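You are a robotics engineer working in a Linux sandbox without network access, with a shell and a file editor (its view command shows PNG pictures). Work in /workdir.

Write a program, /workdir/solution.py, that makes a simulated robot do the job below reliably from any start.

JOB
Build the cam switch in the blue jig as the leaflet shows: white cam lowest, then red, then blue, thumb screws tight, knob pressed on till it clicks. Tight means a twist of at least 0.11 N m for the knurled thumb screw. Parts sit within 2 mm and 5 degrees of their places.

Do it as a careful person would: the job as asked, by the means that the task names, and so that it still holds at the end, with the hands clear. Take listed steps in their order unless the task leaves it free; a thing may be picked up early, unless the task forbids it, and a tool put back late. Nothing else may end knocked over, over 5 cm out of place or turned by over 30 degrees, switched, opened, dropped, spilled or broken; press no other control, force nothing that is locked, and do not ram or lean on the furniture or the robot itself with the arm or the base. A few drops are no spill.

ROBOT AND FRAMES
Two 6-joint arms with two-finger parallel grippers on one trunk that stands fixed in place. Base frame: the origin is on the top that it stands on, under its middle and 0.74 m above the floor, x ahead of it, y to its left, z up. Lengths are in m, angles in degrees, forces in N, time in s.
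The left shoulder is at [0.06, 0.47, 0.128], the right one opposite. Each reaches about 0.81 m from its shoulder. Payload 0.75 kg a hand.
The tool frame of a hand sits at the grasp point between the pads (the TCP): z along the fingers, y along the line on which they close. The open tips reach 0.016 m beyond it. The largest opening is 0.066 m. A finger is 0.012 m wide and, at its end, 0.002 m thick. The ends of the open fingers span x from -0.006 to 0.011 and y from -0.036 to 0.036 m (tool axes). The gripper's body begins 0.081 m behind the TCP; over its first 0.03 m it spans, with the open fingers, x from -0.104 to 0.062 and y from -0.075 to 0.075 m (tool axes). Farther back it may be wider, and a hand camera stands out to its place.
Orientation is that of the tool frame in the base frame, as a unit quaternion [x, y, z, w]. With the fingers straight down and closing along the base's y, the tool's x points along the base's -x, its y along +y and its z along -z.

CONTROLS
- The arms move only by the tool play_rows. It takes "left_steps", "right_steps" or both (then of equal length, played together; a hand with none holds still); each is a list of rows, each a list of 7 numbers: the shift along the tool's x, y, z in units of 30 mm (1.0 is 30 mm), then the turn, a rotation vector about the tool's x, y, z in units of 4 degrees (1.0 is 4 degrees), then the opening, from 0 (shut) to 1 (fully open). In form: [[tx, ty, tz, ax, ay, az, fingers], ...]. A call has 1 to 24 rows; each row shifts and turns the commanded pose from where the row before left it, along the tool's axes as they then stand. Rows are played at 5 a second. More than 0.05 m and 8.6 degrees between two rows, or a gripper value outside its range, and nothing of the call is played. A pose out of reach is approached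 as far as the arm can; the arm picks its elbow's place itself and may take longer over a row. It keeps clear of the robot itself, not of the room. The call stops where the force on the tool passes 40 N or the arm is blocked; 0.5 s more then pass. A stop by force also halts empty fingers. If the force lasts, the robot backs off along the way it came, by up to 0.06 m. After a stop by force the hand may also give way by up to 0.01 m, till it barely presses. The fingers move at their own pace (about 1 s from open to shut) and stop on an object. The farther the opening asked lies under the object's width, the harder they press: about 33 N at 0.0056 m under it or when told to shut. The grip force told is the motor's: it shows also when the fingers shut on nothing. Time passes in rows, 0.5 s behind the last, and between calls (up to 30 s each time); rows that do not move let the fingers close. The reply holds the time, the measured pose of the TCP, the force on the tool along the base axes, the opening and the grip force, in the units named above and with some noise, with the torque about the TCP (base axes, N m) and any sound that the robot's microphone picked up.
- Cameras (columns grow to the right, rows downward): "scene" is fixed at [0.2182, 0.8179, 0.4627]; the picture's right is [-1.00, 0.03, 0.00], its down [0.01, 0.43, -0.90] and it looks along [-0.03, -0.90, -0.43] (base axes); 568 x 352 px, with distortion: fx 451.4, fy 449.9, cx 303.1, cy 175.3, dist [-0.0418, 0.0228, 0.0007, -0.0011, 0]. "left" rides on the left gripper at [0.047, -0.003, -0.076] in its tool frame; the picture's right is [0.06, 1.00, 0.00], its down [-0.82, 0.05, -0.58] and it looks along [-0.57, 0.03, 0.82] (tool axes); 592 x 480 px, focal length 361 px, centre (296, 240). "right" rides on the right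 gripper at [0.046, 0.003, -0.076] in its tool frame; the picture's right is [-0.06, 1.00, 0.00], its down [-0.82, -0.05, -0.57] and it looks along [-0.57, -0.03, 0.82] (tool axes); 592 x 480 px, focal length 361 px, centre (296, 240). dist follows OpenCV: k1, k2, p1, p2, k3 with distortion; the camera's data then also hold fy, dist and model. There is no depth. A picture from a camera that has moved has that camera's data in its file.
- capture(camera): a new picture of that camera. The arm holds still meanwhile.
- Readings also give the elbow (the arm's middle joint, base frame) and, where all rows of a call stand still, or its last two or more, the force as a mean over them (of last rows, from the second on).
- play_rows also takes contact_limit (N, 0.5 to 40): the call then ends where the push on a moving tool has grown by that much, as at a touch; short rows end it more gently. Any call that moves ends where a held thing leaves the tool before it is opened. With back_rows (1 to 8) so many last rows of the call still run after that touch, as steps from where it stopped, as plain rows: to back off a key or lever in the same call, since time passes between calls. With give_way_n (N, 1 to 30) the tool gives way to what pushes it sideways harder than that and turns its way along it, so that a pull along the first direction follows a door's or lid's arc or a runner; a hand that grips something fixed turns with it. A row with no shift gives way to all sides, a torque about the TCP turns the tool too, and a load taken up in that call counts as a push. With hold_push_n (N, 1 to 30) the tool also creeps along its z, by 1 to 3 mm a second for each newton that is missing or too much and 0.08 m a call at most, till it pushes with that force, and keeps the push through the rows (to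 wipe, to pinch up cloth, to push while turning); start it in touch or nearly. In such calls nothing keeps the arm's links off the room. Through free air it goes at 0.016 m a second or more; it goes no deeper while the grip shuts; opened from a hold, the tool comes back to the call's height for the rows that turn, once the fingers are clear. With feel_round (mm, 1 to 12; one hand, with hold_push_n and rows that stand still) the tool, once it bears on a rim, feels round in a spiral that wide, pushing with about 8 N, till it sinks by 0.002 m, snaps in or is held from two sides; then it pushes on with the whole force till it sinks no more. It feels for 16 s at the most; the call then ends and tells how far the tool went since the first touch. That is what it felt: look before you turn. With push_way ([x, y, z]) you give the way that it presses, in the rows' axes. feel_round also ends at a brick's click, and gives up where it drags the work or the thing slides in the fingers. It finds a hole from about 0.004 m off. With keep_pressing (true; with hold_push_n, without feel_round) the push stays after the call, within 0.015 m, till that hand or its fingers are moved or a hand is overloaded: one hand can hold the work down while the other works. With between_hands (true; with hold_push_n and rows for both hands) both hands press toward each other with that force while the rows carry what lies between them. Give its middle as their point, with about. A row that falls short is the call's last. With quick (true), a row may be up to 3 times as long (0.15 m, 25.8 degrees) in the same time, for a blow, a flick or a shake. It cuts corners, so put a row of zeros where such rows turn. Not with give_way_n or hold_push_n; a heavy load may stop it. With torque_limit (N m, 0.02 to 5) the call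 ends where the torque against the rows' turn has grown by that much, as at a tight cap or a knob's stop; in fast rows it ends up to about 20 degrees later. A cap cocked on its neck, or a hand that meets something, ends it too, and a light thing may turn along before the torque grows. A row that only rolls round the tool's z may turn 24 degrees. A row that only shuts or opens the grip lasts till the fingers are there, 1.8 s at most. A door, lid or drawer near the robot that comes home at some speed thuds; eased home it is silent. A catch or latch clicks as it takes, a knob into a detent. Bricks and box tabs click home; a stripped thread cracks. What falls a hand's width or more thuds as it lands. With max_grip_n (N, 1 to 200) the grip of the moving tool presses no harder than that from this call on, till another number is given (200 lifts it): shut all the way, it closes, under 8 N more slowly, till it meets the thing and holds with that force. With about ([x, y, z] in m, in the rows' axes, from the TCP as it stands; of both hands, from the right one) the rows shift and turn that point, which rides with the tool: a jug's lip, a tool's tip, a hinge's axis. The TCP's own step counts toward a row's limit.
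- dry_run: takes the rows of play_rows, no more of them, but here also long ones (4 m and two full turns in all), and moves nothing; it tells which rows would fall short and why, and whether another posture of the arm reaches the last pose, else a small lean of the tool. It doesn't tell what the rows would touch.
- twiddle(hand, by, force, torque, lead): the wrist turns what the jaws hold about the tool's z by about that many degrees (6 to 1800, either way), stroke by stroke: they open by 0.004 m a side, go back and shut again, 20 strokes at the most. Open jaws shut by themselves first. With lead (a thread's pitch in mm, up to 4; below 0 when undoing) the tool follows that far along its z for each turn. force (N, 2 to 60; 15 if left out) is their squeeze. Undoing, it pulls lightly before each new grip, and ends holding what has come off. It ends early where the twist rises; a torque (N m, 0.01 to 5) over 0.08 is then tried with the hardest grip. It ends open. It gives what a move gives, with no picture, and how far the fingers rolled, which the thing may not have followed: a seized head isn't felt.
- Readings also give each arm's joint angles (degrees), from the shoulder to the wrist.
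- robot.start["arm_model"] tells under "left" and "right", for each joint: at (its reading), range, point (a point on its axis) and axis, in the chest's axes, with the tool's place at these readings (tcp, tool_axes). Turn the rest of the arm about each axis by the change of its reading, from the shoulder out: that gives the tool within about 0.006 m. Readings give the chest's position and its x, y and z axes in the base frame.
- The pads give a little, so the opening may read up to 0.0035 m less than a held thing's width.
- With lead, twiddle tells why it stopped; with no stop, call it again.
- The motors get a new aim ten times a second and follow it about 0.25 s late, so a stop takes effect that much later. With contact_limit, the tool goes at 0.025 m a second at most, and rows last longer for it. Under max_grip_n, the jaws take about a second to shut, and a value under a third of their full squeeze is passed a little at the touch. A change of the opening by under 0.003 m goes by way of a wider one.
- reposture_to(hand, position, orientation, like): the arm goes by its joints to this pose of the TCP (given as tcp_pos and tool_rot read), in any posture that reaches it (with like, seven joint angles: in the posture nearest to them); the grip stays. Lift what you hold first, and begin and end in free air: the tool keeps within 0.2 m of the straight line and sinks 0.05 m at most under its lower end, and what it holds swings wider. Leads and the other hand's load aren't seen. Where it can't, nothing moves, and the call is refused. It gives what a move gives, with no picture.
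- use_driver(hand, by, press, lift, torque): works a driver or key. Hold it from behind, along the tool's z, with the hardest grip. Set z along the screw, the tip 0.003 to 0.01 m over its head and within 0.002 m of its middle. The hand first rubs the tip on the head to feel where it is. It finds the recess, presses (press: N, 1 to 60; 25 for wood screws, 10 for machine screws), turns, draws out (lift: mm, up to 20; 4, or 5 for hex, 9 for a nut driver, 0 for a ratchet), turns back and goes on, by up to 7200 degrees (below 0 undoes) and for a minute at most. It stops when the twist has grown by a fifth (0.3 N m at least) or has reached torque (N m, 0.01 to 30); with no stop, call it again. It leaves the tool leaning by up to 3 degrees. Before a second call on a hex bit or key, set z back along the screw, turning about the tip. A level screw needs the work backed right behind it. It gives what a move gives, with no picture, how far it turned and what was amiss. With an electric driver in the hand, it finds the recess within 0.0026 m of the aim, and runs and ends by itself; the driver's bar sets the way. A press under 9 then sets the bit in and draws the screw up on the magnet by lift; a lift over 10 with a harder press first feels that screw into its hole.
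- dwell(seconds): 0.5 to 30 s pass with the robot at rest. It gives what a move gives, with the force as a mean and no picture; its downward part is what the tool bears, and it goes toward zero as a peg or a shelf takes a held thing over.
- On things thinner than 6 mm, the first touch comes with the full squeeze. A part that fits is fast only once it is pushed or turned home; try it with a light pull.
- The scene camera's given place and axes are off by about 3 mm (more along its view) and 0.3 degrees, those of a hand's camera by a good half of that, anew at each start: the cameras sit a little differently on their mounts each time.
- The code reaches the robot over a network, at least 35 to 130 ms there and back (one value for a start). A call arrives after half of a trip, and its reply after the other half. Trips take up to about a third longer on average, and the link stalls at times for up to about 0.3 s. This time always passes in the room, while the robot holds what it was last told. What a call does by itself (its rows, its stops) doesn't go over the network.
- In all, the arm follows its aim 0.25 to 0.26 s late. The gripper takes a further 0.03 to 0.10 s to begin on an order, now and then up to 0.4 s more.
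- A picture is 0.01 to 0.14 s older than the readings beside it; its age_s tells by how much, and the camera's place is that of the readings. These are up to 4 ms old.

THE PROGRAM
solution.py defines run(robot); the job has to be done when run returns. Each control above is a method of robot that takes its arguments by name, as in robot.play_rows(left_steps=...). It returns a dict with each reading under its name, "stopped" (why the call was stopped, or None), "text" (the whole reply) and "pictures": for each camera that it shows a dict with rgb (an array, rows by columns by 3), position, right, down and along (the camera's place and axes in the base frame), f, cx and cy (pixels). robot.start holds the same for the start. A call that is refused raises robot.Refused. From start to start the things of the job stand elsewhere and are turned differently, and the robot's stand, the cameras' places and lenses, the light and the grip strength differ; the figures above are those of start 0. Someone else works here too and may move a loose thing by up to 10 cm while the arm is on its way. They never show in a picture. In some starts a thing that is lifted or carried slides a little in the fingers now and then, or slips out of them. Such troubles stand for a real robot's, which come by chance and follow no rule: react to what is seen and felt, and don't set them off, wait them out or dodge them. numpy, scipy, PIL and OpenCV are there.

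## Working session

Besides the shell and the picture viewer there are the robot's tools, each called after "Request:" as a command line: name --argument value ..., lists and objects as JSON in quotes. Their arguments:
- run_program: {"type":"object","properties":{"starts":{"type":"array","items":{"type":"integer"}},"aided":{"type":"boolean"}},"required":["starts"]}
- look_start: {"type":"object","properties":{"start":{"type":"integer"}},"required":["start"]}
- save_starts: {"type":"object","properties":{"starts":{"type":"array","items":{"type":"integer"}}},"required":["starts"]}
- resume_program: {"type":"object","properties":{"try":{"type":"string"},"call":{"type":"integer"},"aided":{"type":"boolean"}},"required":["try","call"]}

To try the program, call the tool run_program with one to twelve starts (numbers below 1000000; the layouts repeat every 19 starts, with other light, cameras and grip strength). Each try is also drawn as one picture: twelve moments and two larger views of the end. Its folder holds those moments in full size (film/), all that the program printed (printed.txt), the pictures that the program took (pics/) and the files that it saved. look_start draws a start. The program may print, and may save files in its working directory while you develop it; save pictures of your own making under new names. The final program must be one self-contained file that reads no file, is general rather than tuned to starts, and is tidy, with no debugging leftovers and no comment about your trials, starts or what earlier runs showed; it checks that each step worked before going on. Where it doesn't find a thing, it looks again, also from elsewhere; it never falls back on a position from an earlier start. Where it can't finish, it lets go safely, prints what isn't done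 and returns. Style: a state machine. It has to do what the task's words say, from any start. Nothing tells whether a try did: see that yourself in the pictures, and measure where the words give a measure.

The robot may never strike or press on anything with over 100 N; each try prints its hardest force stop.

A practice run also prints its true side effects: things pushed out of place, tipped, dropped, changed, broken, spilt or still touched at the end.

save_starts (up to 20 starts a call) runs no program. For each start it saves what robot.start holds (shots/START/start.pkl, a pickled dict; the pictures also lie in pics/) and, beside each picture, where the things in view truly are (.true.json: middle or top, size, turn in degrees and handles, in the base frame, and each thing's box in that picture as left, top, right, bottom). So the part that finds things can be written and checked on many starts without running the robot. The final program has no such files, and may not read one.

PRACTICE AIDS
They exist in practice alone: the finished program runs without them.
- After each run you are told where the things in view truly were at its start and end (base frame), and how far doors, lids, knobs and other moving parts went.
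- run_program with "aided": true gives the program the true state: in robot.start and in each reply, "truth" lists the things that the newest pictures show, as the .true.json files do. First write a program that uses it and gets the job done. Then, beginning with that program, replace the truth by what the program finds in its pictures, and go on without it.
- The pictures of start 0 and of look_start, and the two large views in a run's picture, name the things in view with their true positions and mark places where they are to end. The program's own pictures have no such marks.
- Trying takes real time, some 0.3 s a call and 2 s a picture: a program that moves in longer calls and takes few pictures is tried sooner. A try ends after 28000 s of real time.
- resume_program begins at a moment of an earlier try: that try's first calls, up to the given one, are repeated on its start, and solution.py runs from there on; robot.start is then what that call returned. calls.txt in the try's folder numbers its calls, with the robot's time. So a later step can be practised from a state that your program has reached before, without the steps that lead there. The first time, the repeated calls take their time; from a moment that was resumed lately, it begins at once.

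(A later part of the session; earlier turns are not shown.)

Request:
run_program --starts '[57,58,59,60,61,62,63,64,65,66,67,68]' --aided false

```text
start 57: the program ran to its end; ended at 1282 s after 1100 calls; force stops 0; side effects: none; picture: runs/028_start57/film.png
truly, at the start (base frame, m): switch foot middle [0.183, -0.086, 0.014], turned 89.0 degrees; contact deck middle [0.175, -0.185, 0.012], turned 73.0 degrees; white cam middle [0.254, 0.0, 0.013], turned 81.0 degrees; contact bridge middle [0.204, -0.018, 0.007], turned 70.0 degrees; contact bridge middle [0.262, 0.074, 0.007], turned 55.0 degrees; contact deck middle [0.087, -0.296, 0.012], turned 94.0 degrees; red cam middle [0.303, 0.023, 0.013], turned 92.0 degrees; contact bridge middle [0.199, 0.116, 0.007], turned 118.0 degrees; contact bridge middle [0.186, 0.174, 0.007], turned 83.0 degrees; contact deck middle [0.001, -0.157, 0.012], turned 82.0 degrees; blue cam middle [0.313, 0.126, 0.013], turned -177.0 degrees; contact bridge middle [0.142, 0.166, 0.007], turned 109.0 degrees; contact bridge middle [0.153, 0.248, 0.007], turned 54.0 degrees; detent housing middle [0.296, -0.182, 0.01], turned 75.0 degrees; star wheel middle [0.295, 0.268, 0.02], turned 87.0 degrees; front plate middle [-0.022, -0.256, 0.007], turned 86.0 degrees
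truly, at the end (base frame, m): switch foot middle [0.11, -0.02, 0.03], turned 90.0 degrees; contact deck middle [0.11, -0.02, 0.063], turned 89.0 degrees; contact deck middle [0.11, -0.02, 0.045], turned 89.0 degrees; contact deck middle [0.11, -0.019, 0.081], turned 89.0 degrees; detent housing middle [0.11, -0.019, 0.097], turned 89.0 degrees; front plate middle [0.11, -0.019, 0.109], turned 90.0 degrees; dial ring middle [0.11, -0.019, 0.115], turned 90.0 degrees; knurled thumb screw middle [0.131, -0.041, 0.076], turned 58.0 degrees; knurled thumb screw middle [0.089, 0.001, 0.076], turned 78.0 degrees; bar knob middle [0.111, -0.019, 0.134], turned -90.0 degrees

start 58: the program ran to its end; ended at 1296 s after 1118 calls; force stops 0; side effects: none; picture: runs/028_start58/film.png
truly, at the start (base frame, m): switch foot middle [0.254, -0.042, 0.014], turned 83.0 degrees; contact deck middle [0.239, -0.136, 0.012], turned 100.0 degrees; white cam middle [0.308, 0.056, 0.013], turned 78.0 degrees; contact bridge middle [0.168, 0.012, 0.007], turned 122.0 degrees; contact bridge middle [0.213, 0.03, 0.007], turned 92.0 degrees; contact deck middle [0.166, -0.295, 0.012], turned 101.0 degrees; red cam middle [0.175, 0.119, 0.013], turned 27.0 degrees; contact bridge middle [0.229, 0.165, 0.007], turned 72.0 degrees; contact bridge middle [0.174, 0.07, 0.007], turned 101.0 degrees; contact deck middle [-0.029, -0.194, 0.012], turned 96.0 degrees; blue cam middle [0.247, 0.246, 0.013], turned 166.0 degrees; contact bridge middle [0.182, 0.252, 0.007], turned 91.0 degrees; contact bridge middle [0.165, 0.215, 0.007], turned 111.0 degrees; detent housing middle [0.28, -0.235, 0.01], turned 88.0 degrees; star wheel middle [0.303, 0.3, 0.02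], turned 76.0 degrees; front plate middle [0.038, -0.284, 0.007], turned 54.0 degrees
truly, at the end (base frame, m): switch foot middle [0.11, -0.02, 0.03], turned 90.0 degrees; contact deck middle [0.11, -0.019, 0.081], turned 90.0 degrees; contact deck middle [0.11, -0.02, 0.045], turned 90.0 degrees; contact deck middle [0.11, -0.02, 0.063], turned 90.0 degrees; detent housing middle [0.11, -0.019, 0.097], turned 90.0 degrees; front plate middle [0.11, -0.019, 0.109], turned 90.0 degrees; dial ring middle [0.11, -0.019, 0.115], turned 90.0 degrees; knurled thumb screw middle [0.131, -0.041, 0.076], turned 56.0 degrees; knurled thumb screw middle [0.089, 0.001, 0.076], turned 79.0 degrees; bar knob middle [0.11, -0.02, 0.134], turned -90.0 degrees

start 59: the program ran to its end; ended at 1355 s after 1137 calls; force stops 0; side effects: none; picture: runs/028_start59/film.png
truly, at the start (base frame, m): switch foot middle [0.262, -0.069, 0.014], turned 126.0 degrees; contact deck middle [0.148, -0.14, 0.012], turned 101.0 degrees; white cam middle [0.174, 0.021, 0.013], turned 133.0 degrees; contact bridge middle [0.256, 0.048, 0.007], turned 101.0 degrees; contact bridge middle [0.115, 0.1, 0.007], turned 104.0 degrees; contact deck middle [0.144, -0.28, 0.012], turned 62.0 degrees; red cam middle [0.297, 0.102, 0.013], turned 60.0 degrees; contact bridge middle [0.216, 0.152, 0.007], turned 138.0 degrees; contact bridge middle [0.113, 0.162, 0.007], turned 93.0 degrees; contact deck middle [0.057, -0.146, 0.012], turned 110.0 degrees; blue cam middle [0.295, 0.17, 0.013], turned 144.0 degrees; contact bridge middle [0.21, 0.241, 0.007], turned 69.0 degrees; contact bridge middle [0.151, 0.221, 0.007], turned 101.0 degrees; detent housing middle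 [0.3, -0.263, 0.01], turned 72.0 degrees; star wheel middle [0.267, 0.296, 0.02], turned 135.0 degrees; front plate middle [0.008, -0.31, 0.007], turned 116.0 degrees
truly, at the end (base frame, m): switch foot middle [0.11, -0.02, 0.03], turned 90.0 degrees; contact deck middle [0.11, -0.02, 0.063], turned 90.0 degrees; contact deck middle [0.11, -0.02, 0.045], turned 90.0 degrees; contact deck middle [0.111, -0.02, 0.081], turned 90.0 degrees; detent housing middle [0.111, -0.02, 0.097], turned 90.0 degrees; front plate middle [0.111, -0.019, 0.109], turned 90.0 degrees; dial ring middle [0.111, -0.02, 0.115], turned 90.0 degrees; knurled thumb screw middle [0.131, -0.041, 0.076], turned 38.0 degrees; knurled thumb screw middle [0.089, 0.001, 0.076], turned 74.0 degrees; bar knob middle [0.111, -0.019, 0.134], turned 90.0 degrees

start 60: the program ran to its end; ended at 1336 s after 1113 calls; force stops 0; side effects: none; picture: runs/028_start60/film.png
truly, at the start (base frame, m): switch foot middle [0.048, 0.156, 0.014], turned -68.0 degrees; contact deck middle [0.15, 0.199, 0.012], turned -97.0 degrees; white cam middle [-0.008, -0.083, 0.013], turned -102.0 degrees; contact bridge middle [0.083, -0.118, 0.007], turned -61.0 degrees; contact bridge middle [0.259, -0.071, 0.007], turned -121.0 degrees; contact deck middle [0.127, 0.306, 0.012], turned -66.0 degrees; red cam middle [0.121, -0.033, 0.013], turned -97.0 degrees; contact bridge middle [0.169, -0.084, 0.007], turned -119.0 degrees; contact bridge middle [0.064, -0.071, 0.007], turned -58.0 degrees; contact deck middle [0.251, 0.122, 0.012], turned -50.0 degrees; blue cam middle [-0.017, -0.13, 0.013], turned -36.0 degrees; contact bridge middle [0.197, -0.251, 0.007], turned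 -83.0 degrees; contact bridge middle [0.134, -0.17, 0.007], turned -88.0 degrees; detent housing middle [0.036, 0.286, 0.01], turned -73.0 degrees; star wheel middle [0.05, -0.28, 0.02], turned -54.0 degrees; front plate middle [0.237, 0.262, 0.007], turned -96.0 degrees
truly, at the end (base frame, m): switch foot middle [0.19, 0.02, 0.03], turned -90.0 degrees; contact deck middle [0.19, 0.02, 0.063], turned -90.0 degrees; contact deck middle [0.19, 0.02, 0.045], turned -90.0 degrees; contact deck middle [0.19, 0.02, 0.081], turned -90.0 degrees; detent housing middle [0.189, 0.02, 0.097], turned -90.0 degrees; star wheel middle [0.189, 0.021, 0.11], turned -90.0 degrees; front plate middle [0.189, 0.02, 0.109], turned -90.0 degrees; dial ring middle [0.189, 0.021, 0.115], turned -90.0 degrees; knurled thumb screw middle [0.169, 0.041, 0.076], turned -127.0 degrees; knurled thumb screw middle [0.211, -0.001, 0.076], turned -59.0 degrees; bar knob middle [0.189, 0.021, 0.134], turned -90.0 degrees

start 61: the program ran to its end; ended at 1288 s after 1160 calls; force stops 0; side effects: none; picture: runs/028_start61/film.png
truly, at the start (base frame, m): switch foot middle [0.259, -0.061, 0.014], turned 117.0 degrees; contact deck middle [0.227, -0.171, 0.012], turned 113.0 degrees; white cam middle [0.151, 0.054, 0.013], turned 108.0 degrees; contact bridge middle [0.264, 0.101, 0.007], turned 62.0 degrees; contact bridge middle [0.158, 0.11, 0.007], turned 103.0 degrees; contact deck middle [0.146, -0.315, 0.012], turned 63.0 degrees; red cam middle [0.276, 0.171, 0.013], turned 90.0 degrees; contact bridge middle [0.216, 0.102, 0.007], turned 86.0 degrees; contact bridge middle [0.044, 0.063, 0.007], turned 82.0 degrees; contact deck middle [0.014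, -0.142, 0.012], turned 99.0 degrees; blue cam middle [0.223, 0.256, 0.013], turned -169.0 degrees; contact bridge middle [0.188, 0.143, 0.007], turned 112.0 degrees; contact bridge middle [0.12, 0.239, 0.007], turned 70.0 degrees; detent housing middle [0.238, -0.302, 0.01], turned 102.0 degrees; star wheel middle [0.271, 0.29, 0.02], turned 87.0 degrees; front plate middle [-0.056, -0.243, 0.007], turned 78.0 degrees
truly, at the end (base frame, m): switch foot middle [0.11, -0.02, 0.03], turned 90.0 degrees; contact deck middle [0.111, -0.02, 0.081], turned 90.0 degrees; contact deck middle [0.111, -0.02, 0.045], turned 90.0 degrees; contact deck middle [0.111, -0.02, 0.063], turned 90.0 degrees; detent housing middle [0.111, -0.02, 0.097], turned 90.0 degrees; front plate middle [0.111, -0.02, 0.109], turned 90.0 degrees; dial ring middle [0.111, -0.019, 0.115], turned 90.0 degrees; knurled thumb screw middle [0.131, -0.041, 0.076], turned 60.0 degrees; knurled thumb screw middle [0.089, 0.001, 0.076], turned 70.0 degrees; bar knob middle [0.111, -0.019, 0.134], turned -90.0 degrees

start 62: the program ran to its end; ended at 1294 s after 1125 calls; force stops 0; side effects: none; picture: runs/028_start62/film.png
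truly, at the start (base frame, m): switch foot middle [0.116, 0.0, 0.014], turned -94.0 degrees; contact deck middle [0.062, 0.118, 0.012], turned -87.0 degrees; white cam middle [0.061, -0.071, 0.013], turned -82.0 degrees; contact bridge middle [0.056, -0.138, 0.007], turned -49.0 degrees; contact bridge middle [0.189, -0.114, 0.007], turned -70.0 degrees; contact deck middle [0.156, 0.223, 0.012], turned -97.0 degrees; red cam middle [0.01, -0.101, 0.013], turned -125.0 degrees; contact bridge middle [0.149, -0.179, 0.007], turned -105.0 degrees; contact bridge middle [0.134, -0.096, 0.007], turned -88.0 degrees; contact deck middle [0.215, 0.066, 0.012], turned -90.0 degrees; blue cam middle [-0.012, -0.198, 0.013], turned 12.0 degrees; contact bridge middle [0.081, -0.2, 0.007], turned -81.0 degrees; contact bridge middle [0.178, -0.217, 0.007], turned -75.0 degrees; detent housing middle [0.061, 0.276, 0.01], turned -117.0 degrees; star wheel middle [0.063, -0.315, 0.02], turned -101.0 degrees; front plate middle [0.263, 0.286, 0.007], turned -123.0 degrees
truly, at the end (base frame, m): switch foot middle [0.19, -0.03, 0.03], turned -90.0 degrees; contact deck middle [0.189, -0.03, 0.081], turned -90.0 degrees; contact deck middle [0.19, -0.03, 0.063], turned -90.0 degrees; contact deck middle [0.19, -0.03, 0.045], turned -90.0 degrees; detent housing middle [0.189, -0.03, 0.097], turned -90.0 degrees; star wheel middle [0.189, -0.03, 0.11], turned -90.0 degrees; front plate middle [0.189, -0.03, 0.109], turned -90.0 degrees; dial ring middle [0.189, -0.03, 0.115], turned -90.0 degrees; knurled thumb screw middle [0.169, -0.009, 0.076], turned -109.0 degrees; knurled thumb screw middle [0.211, -0.051, 0.076], turned -122.0 degrees; bar knob middle [0.189, -0.03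, 0.134], turned -90.0 degrees

start 63: the program ran to its end; ended at 1307 s after 1154 calls; force stops 0; side effects: none; picture: runs/028_start63/film.png
truly, at the start (base frame, m): switch foot middle [0.287, -0.039, 0.014], turned 91.0 degrees; contact deck middle [0.236, -0.149, 0.012], turned 82.0 degrees; white cam middle [0.173, -0.042, 0.013], turned 123.0 degrees; contact bridge middle [0.189, 0.067, 0.007], turned 102.0 degrees; contact bridge middle [0.17, 0.113, 0.007], turned 57.0 degrees; contact deck middle [0.171, -0.234, 0.012], turned 87.0 degrees; red cam middle [0.173, 0.022, 0.013], turned 85.0 degrees; contact bridge middle [0.285, 0.108, 0.007], turned 78.0 degrees; contact bridge middle [0.259, 0.031, 0.007], turned 70.0 degrees; contact deck middle [-0.002, -0.169, 0.012], turned 67.0 degrees; blue cam middle [0.154, 0.181, 0.013], turned 133.0 degrees; contact bridge middle [0.233, 0.129, 0.007], turned 86.0 degrees; contact bridge middle [0.058, 0.246, 0.007], turned 90.0 degrees; detent housing middle [0.278, -0.247, 0.01], turned 60.0 degrees; star wheel middle [0.317, 0.271, 0.02], turned 127.0 degrees; front plate middle [0.041, -0.296, 0.007], turned 51.0 degrees
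truly, at the end (base frame, m): switch foot middle [0.11, -0.02, 0.03], turned 90.0 degrees; contact deck middle [0.11, -0.02, 0.081], turned 90.0 degrees; contact deck middle [0.11, -0.02, 0.063], turned 90.0 degrees; contact deck middle [0.11, -0.02, 0.045], turned 90.0 degrees; detent housing middle [0.11, -0.02, 0.097], turned 90.0 degrees; front plate middle [0.11, -0.02, 0.109], turned 90.0 degrees; dial ring middle [0.11, -0.02, 0.115], turned 90.0 degrees; knurled thumb screw middle [0.131, -0.041, 0.076], turned 86.0 degrees; knurled thumb screw middle [0.089, 0.001, 0.076], turned 93.0 degrees; bar knob middle [0.11, -0.02, 0.134], turned -90.0 degrees

start 64: the program ran to its end; ended at 1313 s after 1171 calls; force stops 0; side effects: none; picture: runs/028_start64/film.png
truly, at the start (base frame, m): switch foot middle [0.291, -0.092, 0.014], turned 106.0 degrees; contact deck middle [0.156, -0.167, 0.012], turned 117.0 degrees; white cam middle [0.306, 0.078, 0.013], turned 130.0 degrees; contact bridge middle [0.124, 0.069, 0.007], turned 94.0 degrees; contact bridge middle [0.189, 0.012, 0.007], turned 115.0 degrees; contact deck middle [0.17, -0.27, 0.012], turned 90.0 degrees; red cam middle [0.306, 0.124, 0.013], turned 68.0 degrees; contact bridge middle [0.159, 0.118, 0.007], turned 95.0 degrees; contact bridge middle [0.189, 0.173, 0.007], turned 82.0 degrees; contact deck middle [0.041, -0.201, 0.012], turned 60.0 degrees; blue cam middle [0.179, 0.225, 0.013], turned -169.0 degrees; contact bridge middle [0.226, 0.251, 0.007], turned 86.0 degrees; contact bridge middle [0.234, 0.09, 0.007], turned 94.0 degrees; detent housing middle [0.283, -0.229, 0.01], turned 122.0 degrees; star wheel middle [0.284, 0.292, 0.02], turned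 89.0 degrees; front plate middle [0.048, -0.342, 0.007], turned 100.0 degrees
truly, at the end (base frame, m): switch foot middle [0.11, -0.02, 0.03], turned 90.0 degrees; contact deck middle [0.111, -0.02, 0.081], turned 90.0 degrees; contact deck middle [0.11, -0.02, 0.045], turned 90.0 degrees; contact deck middle [0.11, -0.02, 0.063], turned 90.0 degrees; detent housing middle [0.111, -0.02, 0.097], turned 90.0 degrees; front plate middle [0.111, -0.019, 0.109], turned 90.0 degrees; dial ring middle [0.111, -0.019, 0.115], turned 90.0 degrees; knurled thumb screw middle [0.131, -0.041, 0.076], turned 12.0 degrees; knurled thumb screw middle [0.089, 0.001, 0.076], turned 68.0 degrees; bar knob middle [0.111, -0.02, 0.134], turned -90.0 degrees

start 65: the program ran to its end; ended at 1348 s after 1118 calls; force stops 0; side effects: none; picture: runs/028_start65/film.png
truly, at the start (base frame, m): switch foot middle [0.258, -0.082, 0.014], turned 123.0 degrees; contact deck middle [0.14, -0.159, 0.012], turned 93.0 degrees; white cam middle [0.31, 0.051, 0.013], turned 104.0 degrees; contact bridge middle [0.093, 0.075, 0.007], turned 106.0 degrees; contact bridge middle [0.199, 0.088, 0.007], turned 112.0 degrees; contact deck middle [0.073, -0.302, 0.012], turned 88.0 degrees; red cam middle [0.309, 0.142, 0.013], turned 67.0 degrees; contact bridge middle [0.165, 0.121, 0.007], turned 101.0 degrees; contact bridge middle [0.249, 0.062, 0.007], turned 117.0 degrees; contact deck middle [0.017, -0.139, 0.012], turned 102.0 degrees; blue cam middle [0.299, 0.229, 0.013], turned 126.0 degrees; contact bridge middle [0.149, 0.181, 0.007], turned 117.0 degrees; contact bridge middle [0.213, 0.139, 0.007], turned 114.0 degrees; detent housing middle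 [0.285, -0.28, 0.01], turned 106.0 degrees; star wheel middle [0.317, 0.294, 0.02], turned 129.0 degrees; front plate middle [-0.022, -0.282, 0.007], turned 82.0 degrees
truly, at the end (base frame, m): switch foot middle [0.11, -0.02, 0.03], turned 90.0 degrees; contact deck middle [0.11, -0.02, 0.063], turned 90.0 degrees; white cam middle [0.322, -0.057, 0.01], turned 10.0 degrees; contact deck middle [0.11, -0.02, 0.045], turned 90.0 degrees; contact deck middle [0.111, -0.02, 0.081], turned 90.0 degrees; detent housing middle [0.111, -0.02, 0.097], turned 90.0 degrees; front plate middle [0.111, -0.019, 0.109], turned 90.0 degrees; dial ring middle [0.111, -0.019, 0.115], turned 90.0 degrees; knurled thumb screw middle [0.131, -0.041, 0.076], turned 56.0 degrees; knurled thumb screw middle [0.089, 0.001, 0.076], turned 79.0 degrees; bar knob middle [0.111, -0.019, 0.134], turned -90.0 degrees

start 66: the program ran to its end; ended at 1262 s after 1105 calls; force stops 0; side effects: none; picture: runs/028_start66/film.png
truly, at the start (base frame, m): switch foot middle [0.209, -0.023, 0.014], turned 108.0 degrees; contact deck middle [0.259, -0.117, 0.012], turned 86.0 degrees; white cam middle [0.291, 0.072, 0.013], turned 94.0 degrees; contact bridge middle [0.236, 0.079, 0.007], turned 61.0 degrees; contact deck middle [0.156, -0.328, 0.012], turned 82.0 degrees; red cam middle [0.198, 0.226, 0.013], turned 39.0 degrees; contact bridge middle [0.224, 0.173, 0.007], turned 74.0 degrees; contact bridge middle [0.266, 0.113, 0.007], turned 86.0 degrees; contact deck middle [0.129, -0.139, 0.012], turned 60.0 degrees; blue cam middle [0.28, 0.15, 0.013], turned 148.0 degrees; contact bridge middle [0.159, 0.128, 0.007], turned 68.0 degrees; contact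 bridge middle [0.123, 0.167, 0.007], turned 107.0 degrees; detent housing middle [0.259, -0.251, 0.01], turned 89.0 degrees; star wheel middle [0.248, 0.277, 0.02], turned 79.0 degrees; front plate middle [0.005, -0.273, 0.007], turned 95.0 degrees; dial ring middle [0.155, 0.304, 0.005], turned 128.0 degrees
truly, at the end (base frame, m): switch foot middle [0.11, -0.02, 0.03], turned 90.0 degrees; contact deck middle [0.11, -0.02, 0.081], turned 90.0 degrees; contact deck middle [0.11, -0.02, 0.045], turned 90.0 degrees; contact deck middle [0.11, -0.02, 0.063], turned 90.0 degrees; detent housing middle [0.11, -0.02, 0.097], turned 90.0 degrees; front plate middle [0.11, -0.019, 0.109], turned 90.0 degrees; dial ring middle [0.11, -0.019, 0.115], turned 90.0 degrees; knurled thumb screw middle [0.131, -0.041, 0.076], turned 57.0 degrees; knurled thumb screw middle [0.089, 0.001, 0.076], turned 76.0 degrees; bar knob middle [0.111, -0.02, 0.134], turned 90.0 degrees

start 67: the program ran to its end; ended at 1400 s after 1261 calls; force stops 0; side effects: none; picture: runs/028_start67/film.png
truly, at the start (base frame, m): switch foot middle [0.038, 0.14, 0.014], turned -113.0 degrees; contact deck middle [0.151, 0.158, 0.012], turned -120.0 degrees; white cam middle [0.071, -0.041, 0.013], turned -39.0 degrees; contact bridge middle [0.205, -0.075, 0.007], turned -114.0 degrees; contact bridge middle [0.154, -0.101, 0.007], turned -110.0 degrees; contact deck middle [0.135, 0.293, 0.012], turned -85.0 degrees; red cam middle [0.16, -0.162, 0.013], turned -143.0 degrees; contact bridge middle [0.119, -0.047, 0.007], turned -56.0 degrees; contact bridge middle [0.032, -0.086, 0.007], turned -85.0 degrees; contact deck middle [0.269, 0.119, 0.012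], turned -70.0 degrees; blue cam middle [0.022, -0.187, 0.013], turned -53.0 degrees; contact bridge middle [0.078, -0.236, 0.007], turned -81.0 degrees; contact bridge middle [0.103, -0.152, 0.007], turned -66.0 degrees; detent housing middle [0.037, 0.28, 0.01], turned -102.0 degrees; star wheel middle [-0.014, -0.267, 0.02], turned -67.0 degrees; front plate middle [0.343, 0.31, 0.007], turned -90.0 degrees
truly, at the end (base frame, m): switch foot middle [0.19, 0.02, 0.03], turned -90.0 degrees; contact deck middle [0.19, 0.02, 0.063], turned -90.0 degrees; contact deck middle [0.19, 0.02, 0.045], turned -90.0 degrees; contact deck middle [0.189, 0.021, 0.081], turned -90.0 degrees; detent housing middle [0.189, 0.021, 0.097], turned -90.0 degrees; star wheel middle [0.19, 0.021, 0.11], turned -89.0 degrees; front plate middle [0.189, 0.021, 0.109], turned 90.0 degrees; dial ring middle [0.189, 0.021, 0.115], turned -90.0 degrees; knurled thumb screw middle [0.169, 0.041, 0.076], turned -77.0 degrees; knurled thumb screw middle [0.211, -0.001, 0.076], turned -67.0 degrees; bar knob middle [0.19, 0.021, 0.134], turned -90.0 degrees

start 68: the program ran to its end; ended at 1242 s after 1153 calls; force stops 0; side effects: none; picture: runs/028_start68/film.png
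truly, at the start (base frame, m): switch foot middle [0.081, 0.083, 0.014], turned -80.0 degrees; contact deck middle [0.163, 0.183, 0.012], turned -84.0 degrees; white cam middle [0.117, 0.004, 0.013], turned -41.0 degrees; contact bridge middle [0.087, -0.068, 0.007], turned -62.0 degrees; contact bridge middle [0.156, -0.067, 0.007], turned -80.0 degrees; contact deck middle [0.16, 0.295, 0.012], turned -120.0 degrees; red cam middle [-0.01, -0.158, 0.013], turned -137.0 degrees; contact bridge middle [0.099, -0.169, 0.007], turned -107.0 degrees; contact bridge middle [0.069, -0.134, 0.007], turned -125.0 degrees; contact deck middle [0.342, 0.12, 0.012], turned -64.0 degrees; blue cam middle [0.14, -0.118, 0.013], turned -7.0 degrees; contact bridge middle [0.081, -0.249, 0.007], turned -75.0 degrees; contact bridge middle [0.269, -0.211, 0.007], turned -84.0 degrees; detent housing middle [0.056, 0.282, 0.01], turned -96.0 degrees; star wheel middle [-0.015, -0.268, 0.02], turned -99.0 degrees; front plate middle [0.331, 0.226, 0.007], turned -69.0 degrees
truly, at the end (base frame, m): switch foot middle [0.19, 0.02, 0.03], turned -90.0 degrees; contact deck middle [0.19, 0.02, 0.063], turned -90.0 degrees; contact deck middle [0.19, 0.02, 0.045], turned -90.0 degrees; contact deck middle [0.19, 0.02, 0.081], turned -90.0 degrees; detent housing middle [0.19, 0.02, 0.097], turned -90.0 degrees; star wheel middle [0.19, 0.02, 0.11], turned -91.0 degrees; front plate middle [0.19, 0.02, 0.109], turned -90.0 degrees; dial ring middle [0.19, 0.02, 0.115], turned -90.0 degrees; knurled thumb screw middle [0.169, 0.041, 0.076], turned -93.0 degrees; knurled thumb screw middle [0.211, -0.001, 0.076], turned -115.0 degrees; bar knob middle [0.19, 0.02, 0.134], turned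 -90.0 degrees; leaflet middle [0.495, 0.088, 0.133], turned -91.0 degrees
```

```bash
cd /workdir; cat runs/028_start*/printed.txt; ls runs/028_start65/pics | grep png | sed -n 1,70p | tr '\n' ' '; ls runs/028_start65; cat runs/028_start65/pics/$(ls runs/028_start65/pics | grep json | sed -n 30p); cat mont.py; sed -n 1,60p an.py
```

```text
000_left.png 000_right.png 000_scene.png 007_left.png 009_left.png 011_left.png 014_left.png 016_left.png 018_right.png 021_right.png 023_right.png 025_right.png 028_right.png 039_left.png 042_left.png 046_left.png 054_right.png 057_right.png 067_right.png 070_right.png 074_right.png 078_right.png 080_right.png 083_right.png 093_right.png 099_right.png 101_right.png 1047_left.png 1052_left.png 106_right.png 109_right.png 1113_left.png 1118_left.png 1121_left.png 1125_left.png 1128_left.png 112_right.png 1130_left.png 1141_left.png 1146_left.png 1148_left.png 1153_left.png 1157_left.png 1159_left.png 1162_left.png 1171_left.png 123_right.png 132_left.png 135_left.png 139_left.png 142_left.png 144_left.png 154_left.png 159_left.png 162_left.png 166_left.png 169_left.png 171_left.png 181_left.png 186_left.png 189_left.png 193_left.png 196_left.png 198_left.png 200_left.png 211_left.png 218_right.png 222_right.png 225_right.png 230_right.png calls.txt
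film
film.png
pics
printed.txt
solution.py
{"position": [0.0706, -0.3475, 0.1276], "right": [-0.9946, 0.1007, 0.0275], "down": [0.0986, 0.8196, 0.5643], "along": [0.0343, 0.5639, -0.8251], "f": 360.9, "cx": 296.0, "cy": 240.0, "age_s": 0.028}import sys,cv2,numpy as np,os
def mont(files,out,cols=3,scale=1.0,rot=True,label=True):
    ims=[]
    for f in files:
        im=cv2.imread(f) if isinstance(f,str) else f.copy()
        if rot: im=im[::-1,::-1].copy()
        im=cv2.resize(im,None,fx=scale,fy=scale,interpolation=cv2.INTER_CUBIC if scale>1 else cv2.INTER_AREA)
        if label and isinstance(f,str): cv2.putText(im,os.path.basename(f)[:-4],(5,20),0,0.6,(0,0,255),2)
        ims.append(im)
    h=max(i.shape[0] for i in ims); w=max(i.shape[1] for i in ims)
    ims=[cv2.copyMakeBorder(i,0,h-i.shape[0],0,w-i.shape[1],cv2.BORDER_CONSTANT) for i in ims]
    while len(ims)%cols: ims.append(ims[0]*0)
    cv2.imwrite(out,np.vstack([np.hstack(ims[i:i+cols]) for i in range(0,len(ims),cols)]))
if __name__=='__main__':
    mont(sys.argv[4:],sys.argv[1],int(sys.argv[2]),float(sys.argv[3]))
"""an.py RUN [steps a-b] [-v]: timeline.   show(): overlays"""
import pickle,sys,glob,json,os
for f_ in ('geom','kin','model','track','parts','find','astray','arm','room','bench','job'): exec(open(f'/workdir/src/{f_}.py').read())
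s_=open('/workdir/pmodels.py').read(); exec(s_[s_.index('def loadpic'):])
from mont import mont
np.set_printoptions(linewidth=220,suppress=True,precision=1)
I=np.eye(4)
def note(*a): pass
def note_fit(*a): pass
def dq(s): return np.r_[s[:3],np.degrees(s[3:])]
def load(run): return pickle.load(open(f'/workdir/runs/{run}/notes.pkl','rb'))
def pic_file(run,N,number):
    fs=sorted((f for f in glob.glob(f'/workdir/runs/{run}/pics/*.png') if not os.path.basename(f).startswith('000')),key=lambda f:int(os.path.basename(f).split('_')[0]))
    return fs[[n[2] for n in N if n[3] in('view','extra')].index(number)]
def view_of(run,N,number):
    e=[n for n in N if n[3]=='view' and n[2]==number][0]; hand,q,M,op,err,f=e[4:10]
    m=ArmModel(1 if hand=='left' else -1); m.errors=err; fn=pic_file(run,N,number)
    d=json.load(open(fn[:-4]+'.json')); d['rgb']=cv2.imread(fn)[...,::-1]; v=View(d,m,q,M,op); v.number=number; return v
def render(run,N,number,out=480,full=False,only=None,w=None):
    v=view_of(run,N,number); F=[n for n in N if n[3]=='fit' and n[5]==number and (only is None or n[4] in only)]; px=[]; c=np.array([296,240.]); ww=592
    for n in F:
        p,t,_=visible_edges(v,[(SHAPES[a],b) for a,b in n[6]],n[7],[(SHAPES[a],b) for a,b in n[10]]); px.append(v.project(carry(n[7],p)))
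        if n[4] in ('held','placed','screw') and len(p) and not full: c=(px[-1].min(0)+px[-1].max(0))/2; ww=w or max(220,(px[-1].max(0)-px[-1].min(0)).max()+60)
    s=-out/ww; M=np.array([[s,0,out/2-s*c[0]],[0,s,out/2-s*c[1]]])
    im=cv2.warpAffine(v.rgb[...,::-1],M,(out,out),flags=cv2.INTER_CUBIC); im=(255*(im/255.)**0.7).astype(np.uint8)
    for n,p in zip(F,px):
        col={'held':(255,0,255),'placed':(255,0,255),'stack':(0,255,255)}.get(n[4],(0,128,255))
        for q in (p*s+M[:,2])[::1 if ww<400 else 2]: cv2.circle(im,(int(q[0]*16),int(q[1]*16)),10,col,-1,cv2.LINE_AA,4)
    cv2.putText(im,f'{run[4:]} #{number} '+' '.join(f'{n[4][:5]} {n[8]:.2f}' for n in F[:3]),(4,16),0,.5,(0,0,255),1,cv2.LINE_AA)
    return im
def timeline(run,lo=0,hi=99,verbose=False):
    N,C=load(run); line=''
    for n in N:
        st,k,c,w=n[:4]; a=n[4:]
        if not lo<=k<=hi: continue
        if w=='state': print(line); line=f'[{k} {st} t{a[0]:.0f} c{c}]'
        elif w=='fit':
            if a[0] in ('held','stack','placed','screw'): line+=f' #{a[1]}{a[0]} {a[4]:.2f}/{a[5]:.0f}'+(f'{dq(a[7])}' if a[0]!='stack' or verbose else '')
        elif w=='plan': line+=f' cost {a[0]:.1f} {a[1]} {a[2]} at {a[3][:2,3].round()} tilt {np.degrees(np.arccos(-a[4][2,2])):.0f} w{a[5]} o{a[6]}'
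        elif w=='settle':
            line+=f' s{a[1]}{dq(a[2]) if verbose else round(float(np.linalg.norm(a[2][:2])),1)}' if verbose else f' s{np.linalg.norm(a[2][:2]):.1f}'+(f'@{a[3]:.0f}' if len(a)>3 and a[1]==0 else '')
        elif w=='align': line+=f' AL{dq(a[0])}'
        elif w=='sink': line+=f' sink{a[1]:.1f}>{a[2][2]:.1f}F{a[3][2]:.0f}'
        elif w=='grip': line+=f' grip {a[0]:.1f} {a[1]} {dq(a[2])}'
        elif w=='keyed': line+=f' key{np.round(np.array(a[1])*100)}'
        elif w in ('view','lag','step','map','saved'): pass
        elif w=='mount': line+=f' mount {a[1]:.2f}{dq(a[2])[:3]}'
        else: line+=f' {w} '+' '.join(f'{x:.1f}' if isinstance(x,float) else str(x) for x in a)
    print(line)
if __name__=='__main__':
    r=(sys.argv[2] if len(sys.argv)>2 else '0-99').split('-'); timeline(sys.argv[1],int(r[0]),int(r[-1]),'-v' in sys.argv)
def crop(v,members,place,out=260,w=None,text='',blockers=()):
    p,_,_=visible_edges(v,members,place,blockers); px=v.project(carry(place,p))
    c=(px.min(0)+px.max(0))/2 if len(p) else v.project(place[:3,3]); ww=w or (px.max(0)-px.min(0)).max()+50; s=-out/ww
    M=np.array([[s,0,out/2-s*c[0]],[0,s,out/2-s*c[1]]]); im=cv2.warpAffine(v.rgb[...,::-1],M,(out,out),flags=cv2.INTER_CUBIC)
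    for q in px*s+M[:,2]: cv2.circle(im,(int(q[0]*16),int(q[1]*16)),14,(255,0,255),-1,cv2.LINE_AA,4)
    cv2.putText(im,text,(3,14),0,.45,(0,0,255),1,cv2.LINE_AA); return im
def sheet(ims,cols,f='v/a.png'):
    ims=list(ims)+[0*ims[0]]*(-len(ims)%cols); cv2.imwrite(f,np.vstack([np.hstack(ims[i:i+cols]) for i in range(0,len(ims),cols)]))
```

```bash
cd /workdir && P=runs/028_start65/pics; python mont.py v/a.png 4 0.7 $P/{186,189,193,196,198,200,211}_left.png $P/218_right.png $P/230_right.png $(ls $P/2[34]?_*.png | sed -n 2,4p); sed -n 194,216p runs/028_start65/calls.txt | tr '\n' ';'
```

```text
194 260.3 s play_rows;195 260.3 s capture;196 260.4 s dry_run;197 263.3 s play_rows;198 263.4 s capture;199 277.0 s dry_run;200 277.1 s dry_run;201 281.5 s play_rows;202 281.5 s capture;203 284.1 s dry_run;204 284.2 s dry_run;205 288.4 s play_rows;206 288.4 s capture;207 291.1 s play_rows;208 292.6 s play_rows;209 292.7 s capture;210 293.5 s play_rows;211 295.0 s play_rows;212 296.6 s play_rows;213 299.5 s play_rows;214 303.0 s dry_run;215 303.1 s dry_run;216 308.4 s play_rows;
```

View /workdir/v/a.png

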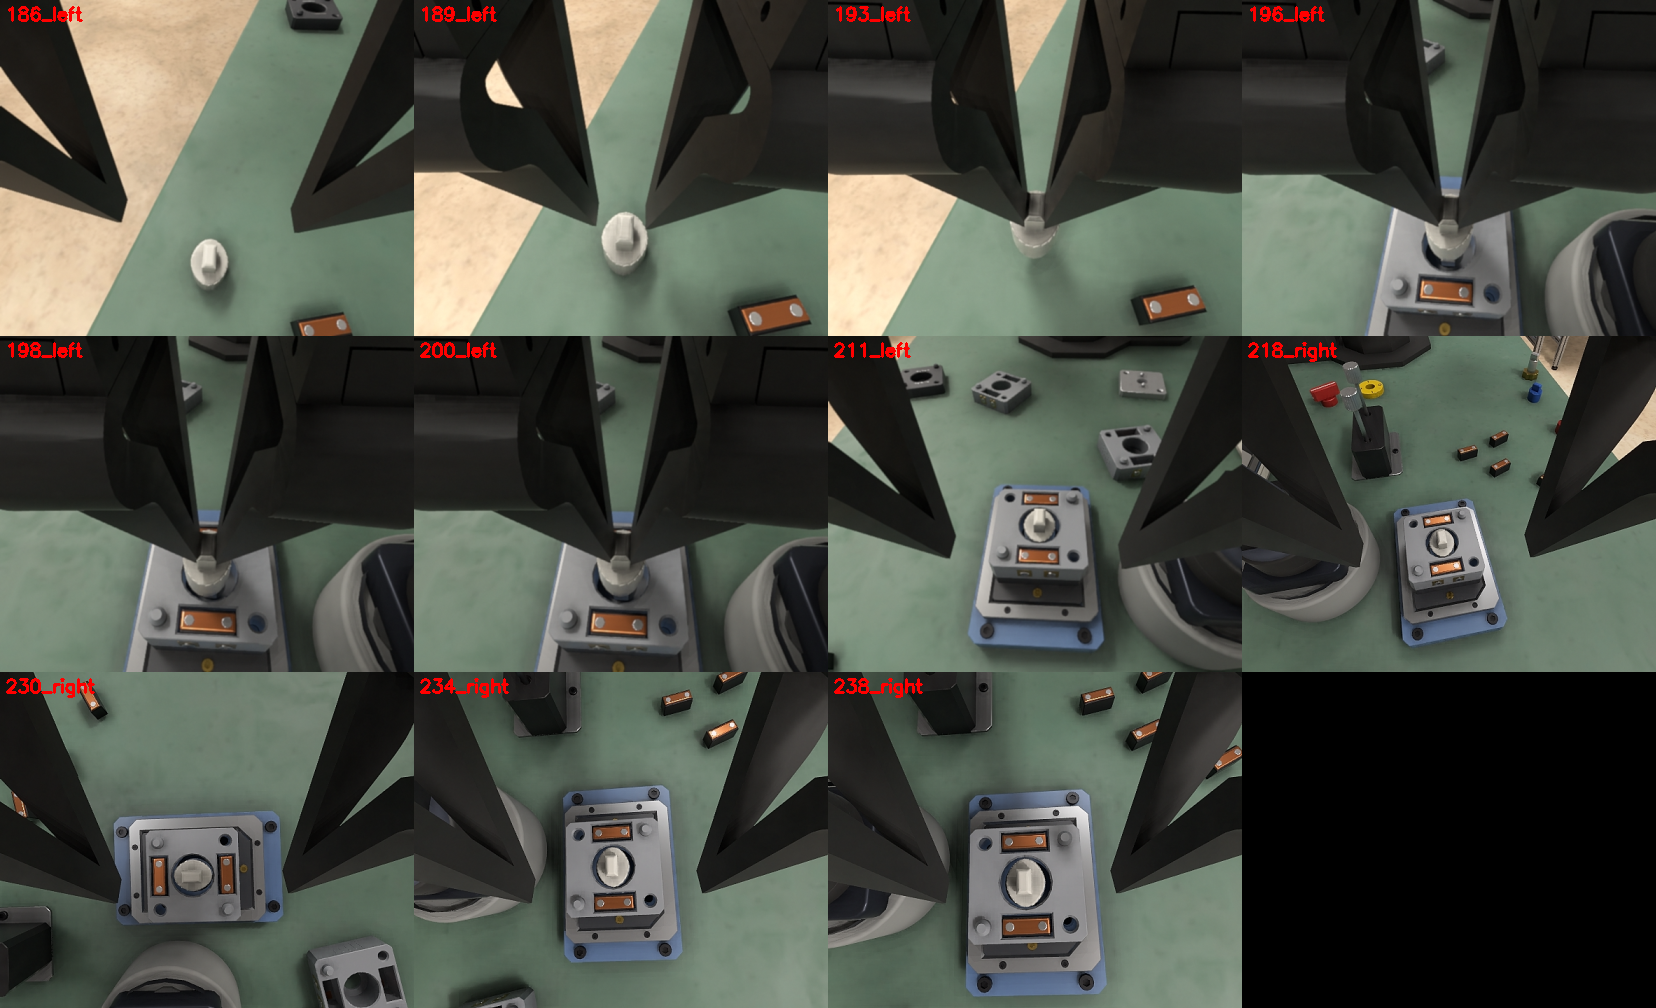

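```bash
cd /workdir && P=runs/028_start65/pics; python mont.py v/a.png 4 0.7 $P/222_right.png $P/225_right.png $(ls $P/2[4-9]?_*.png $P/3[0-2]?_*.png| sed -n 1,10p); python - <<'E'
import cv2,numpy as np
P='runs/028_start65/pics/'
a=cv2.imread(P+'211_left.png')[::-1,::-1][190:400,200:410]; b=cv2.imread(P+'218_right.png')[::-1,::-1][220:400,200:380]; c=cv2.imread(P+'238_right.png')[::-1,::-1][190:420,170:400]
cv2.imwrite('v/b.png',np.hstack([cv2.resize(x,(520,520),interpolation=cv2.INTER_CUBIC) for x in (a,b,c)]))
E
sed -n 172,194p runs/028_start65/calls.txt | tr '\n' ';'
```

```text
172 224.1 s capture;173 225.4 s play_rows;174 225.5 s capture;175 226.4 s play_rows;176 226.4 s capture;177 227.7 s play_rows;178 228.7 s play_rows;179 229.4 s play_rows;180 230.3 s play_rows;181 231.3 s play_rows;182 232.2 s play_rows;183 234.2 s play_rows;184 234.2 s dry_run;185 235.8 s play_rows;186 235.8 s capture;187 237.1 s play_rows;188 237.2 s dry_run;189 242.6 s play_rows;190 242.7 s dry_run;191 247.6 s play_rows;192 247.7 s capture;193 258.1 s dry_run;194 260.3 s play_rows;
```

View /workdir/v/a.png

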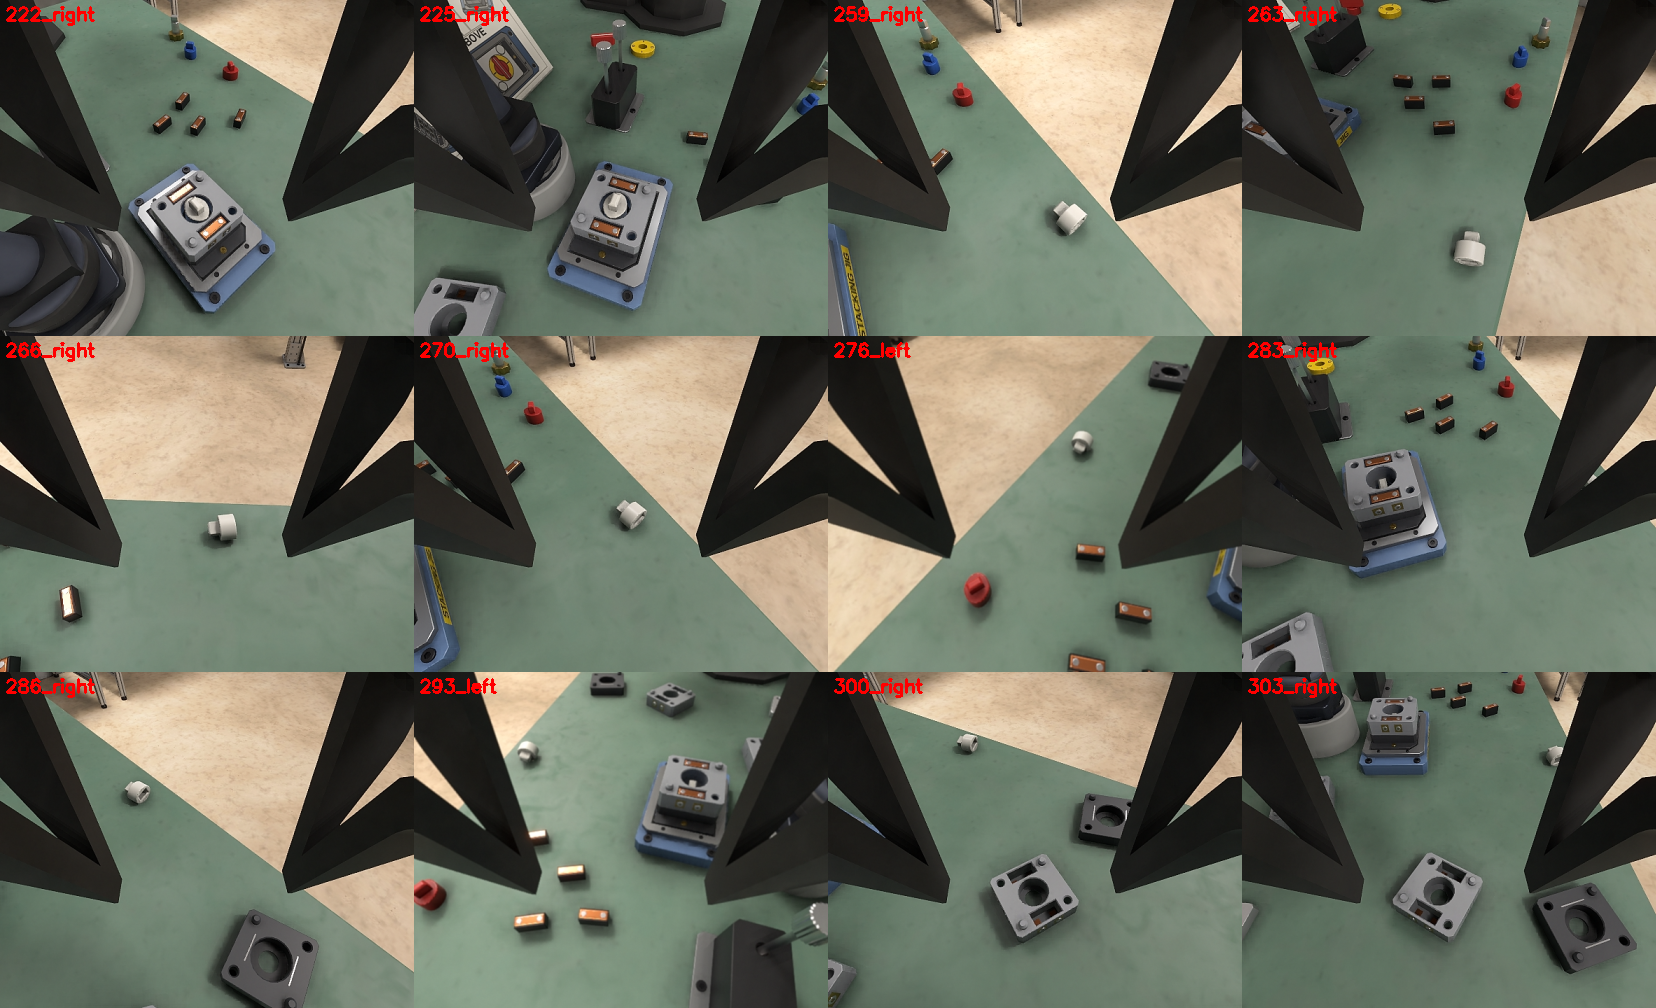

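View /workdir/v/b.png

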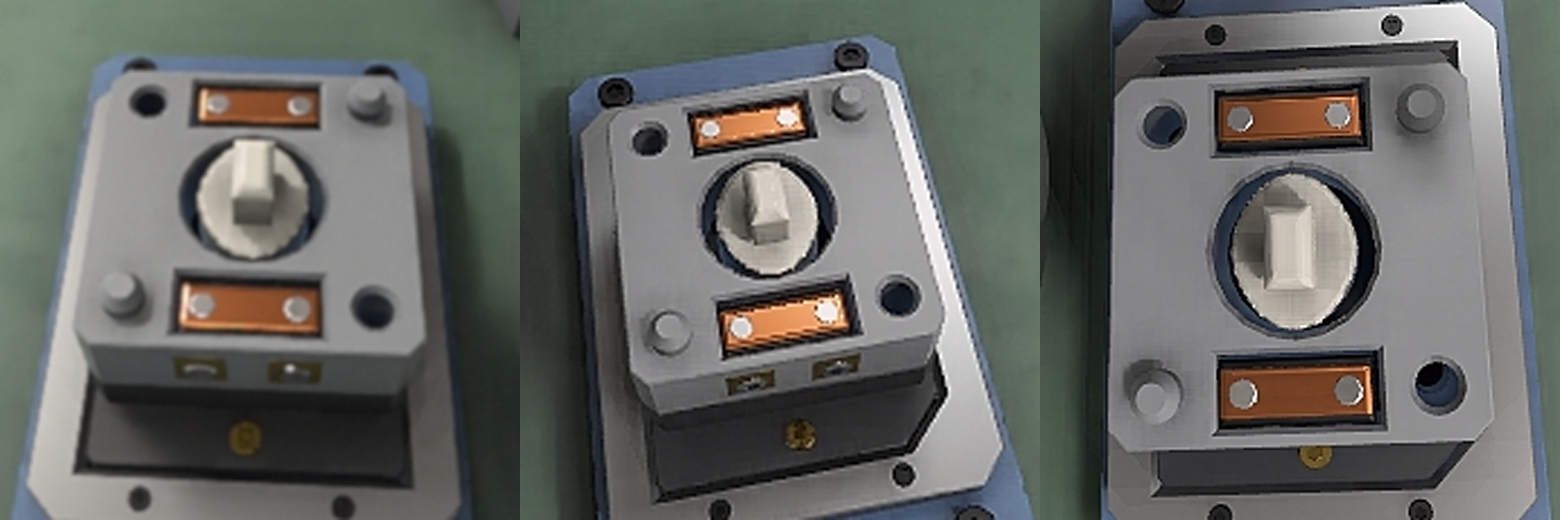

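Request:
save_starts --starts '[57,58,59,60,61,62,63,64,65,66,67,68]'

```text
shots/57: start.pkl, pics/000_scene.true.json, pics/000_right.true.json, pics/000_left.true.json
shots/58: start.pkl, pics/000_scene.true.json, pics/000_right.true.json, pics/000_left.true.json
shots/59: start.pkl, pics/000_scene.true.json, pics/000_right.true.json, pics/000_left.true.json
shots/60: start.pkl, pics/000_scene.true.json, pics/000_right.true.json, pics/000_left.true.json
shots/61: start.pkl, pics/000_scene.true.json, pics/000_right.true.json, pics/000_left.true.json
shots/62: start.pkl, pics/000_scene.true.json, pics/000_right.true.json, pics/000_left.true.json
shots/63: start.pkl, pics/000_scene.true.json, pics/000_right.true.json, pics/000_left.true.json
shots/64: start.pkl, pics/000_scene.true.json, pics/000_right.true.json, pics/000_left.true.json
shots/65: start.pkl, pics/000_scene.true.json, pics/000_right.true.json, pics/000_left.true.json
shots/66: start.pkl, pics/000_scene.true.json, pics/000_right.true.json, pics/000_left.true.json
shots/67: start.pkl, pics/000_scene.true.json, pics/000_right.true.json, pics/000_left.true.json
shots/68: start.pkl, pics/000_scene.true.json, pics/000_right.true.json, pics/000_left.true.json
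```

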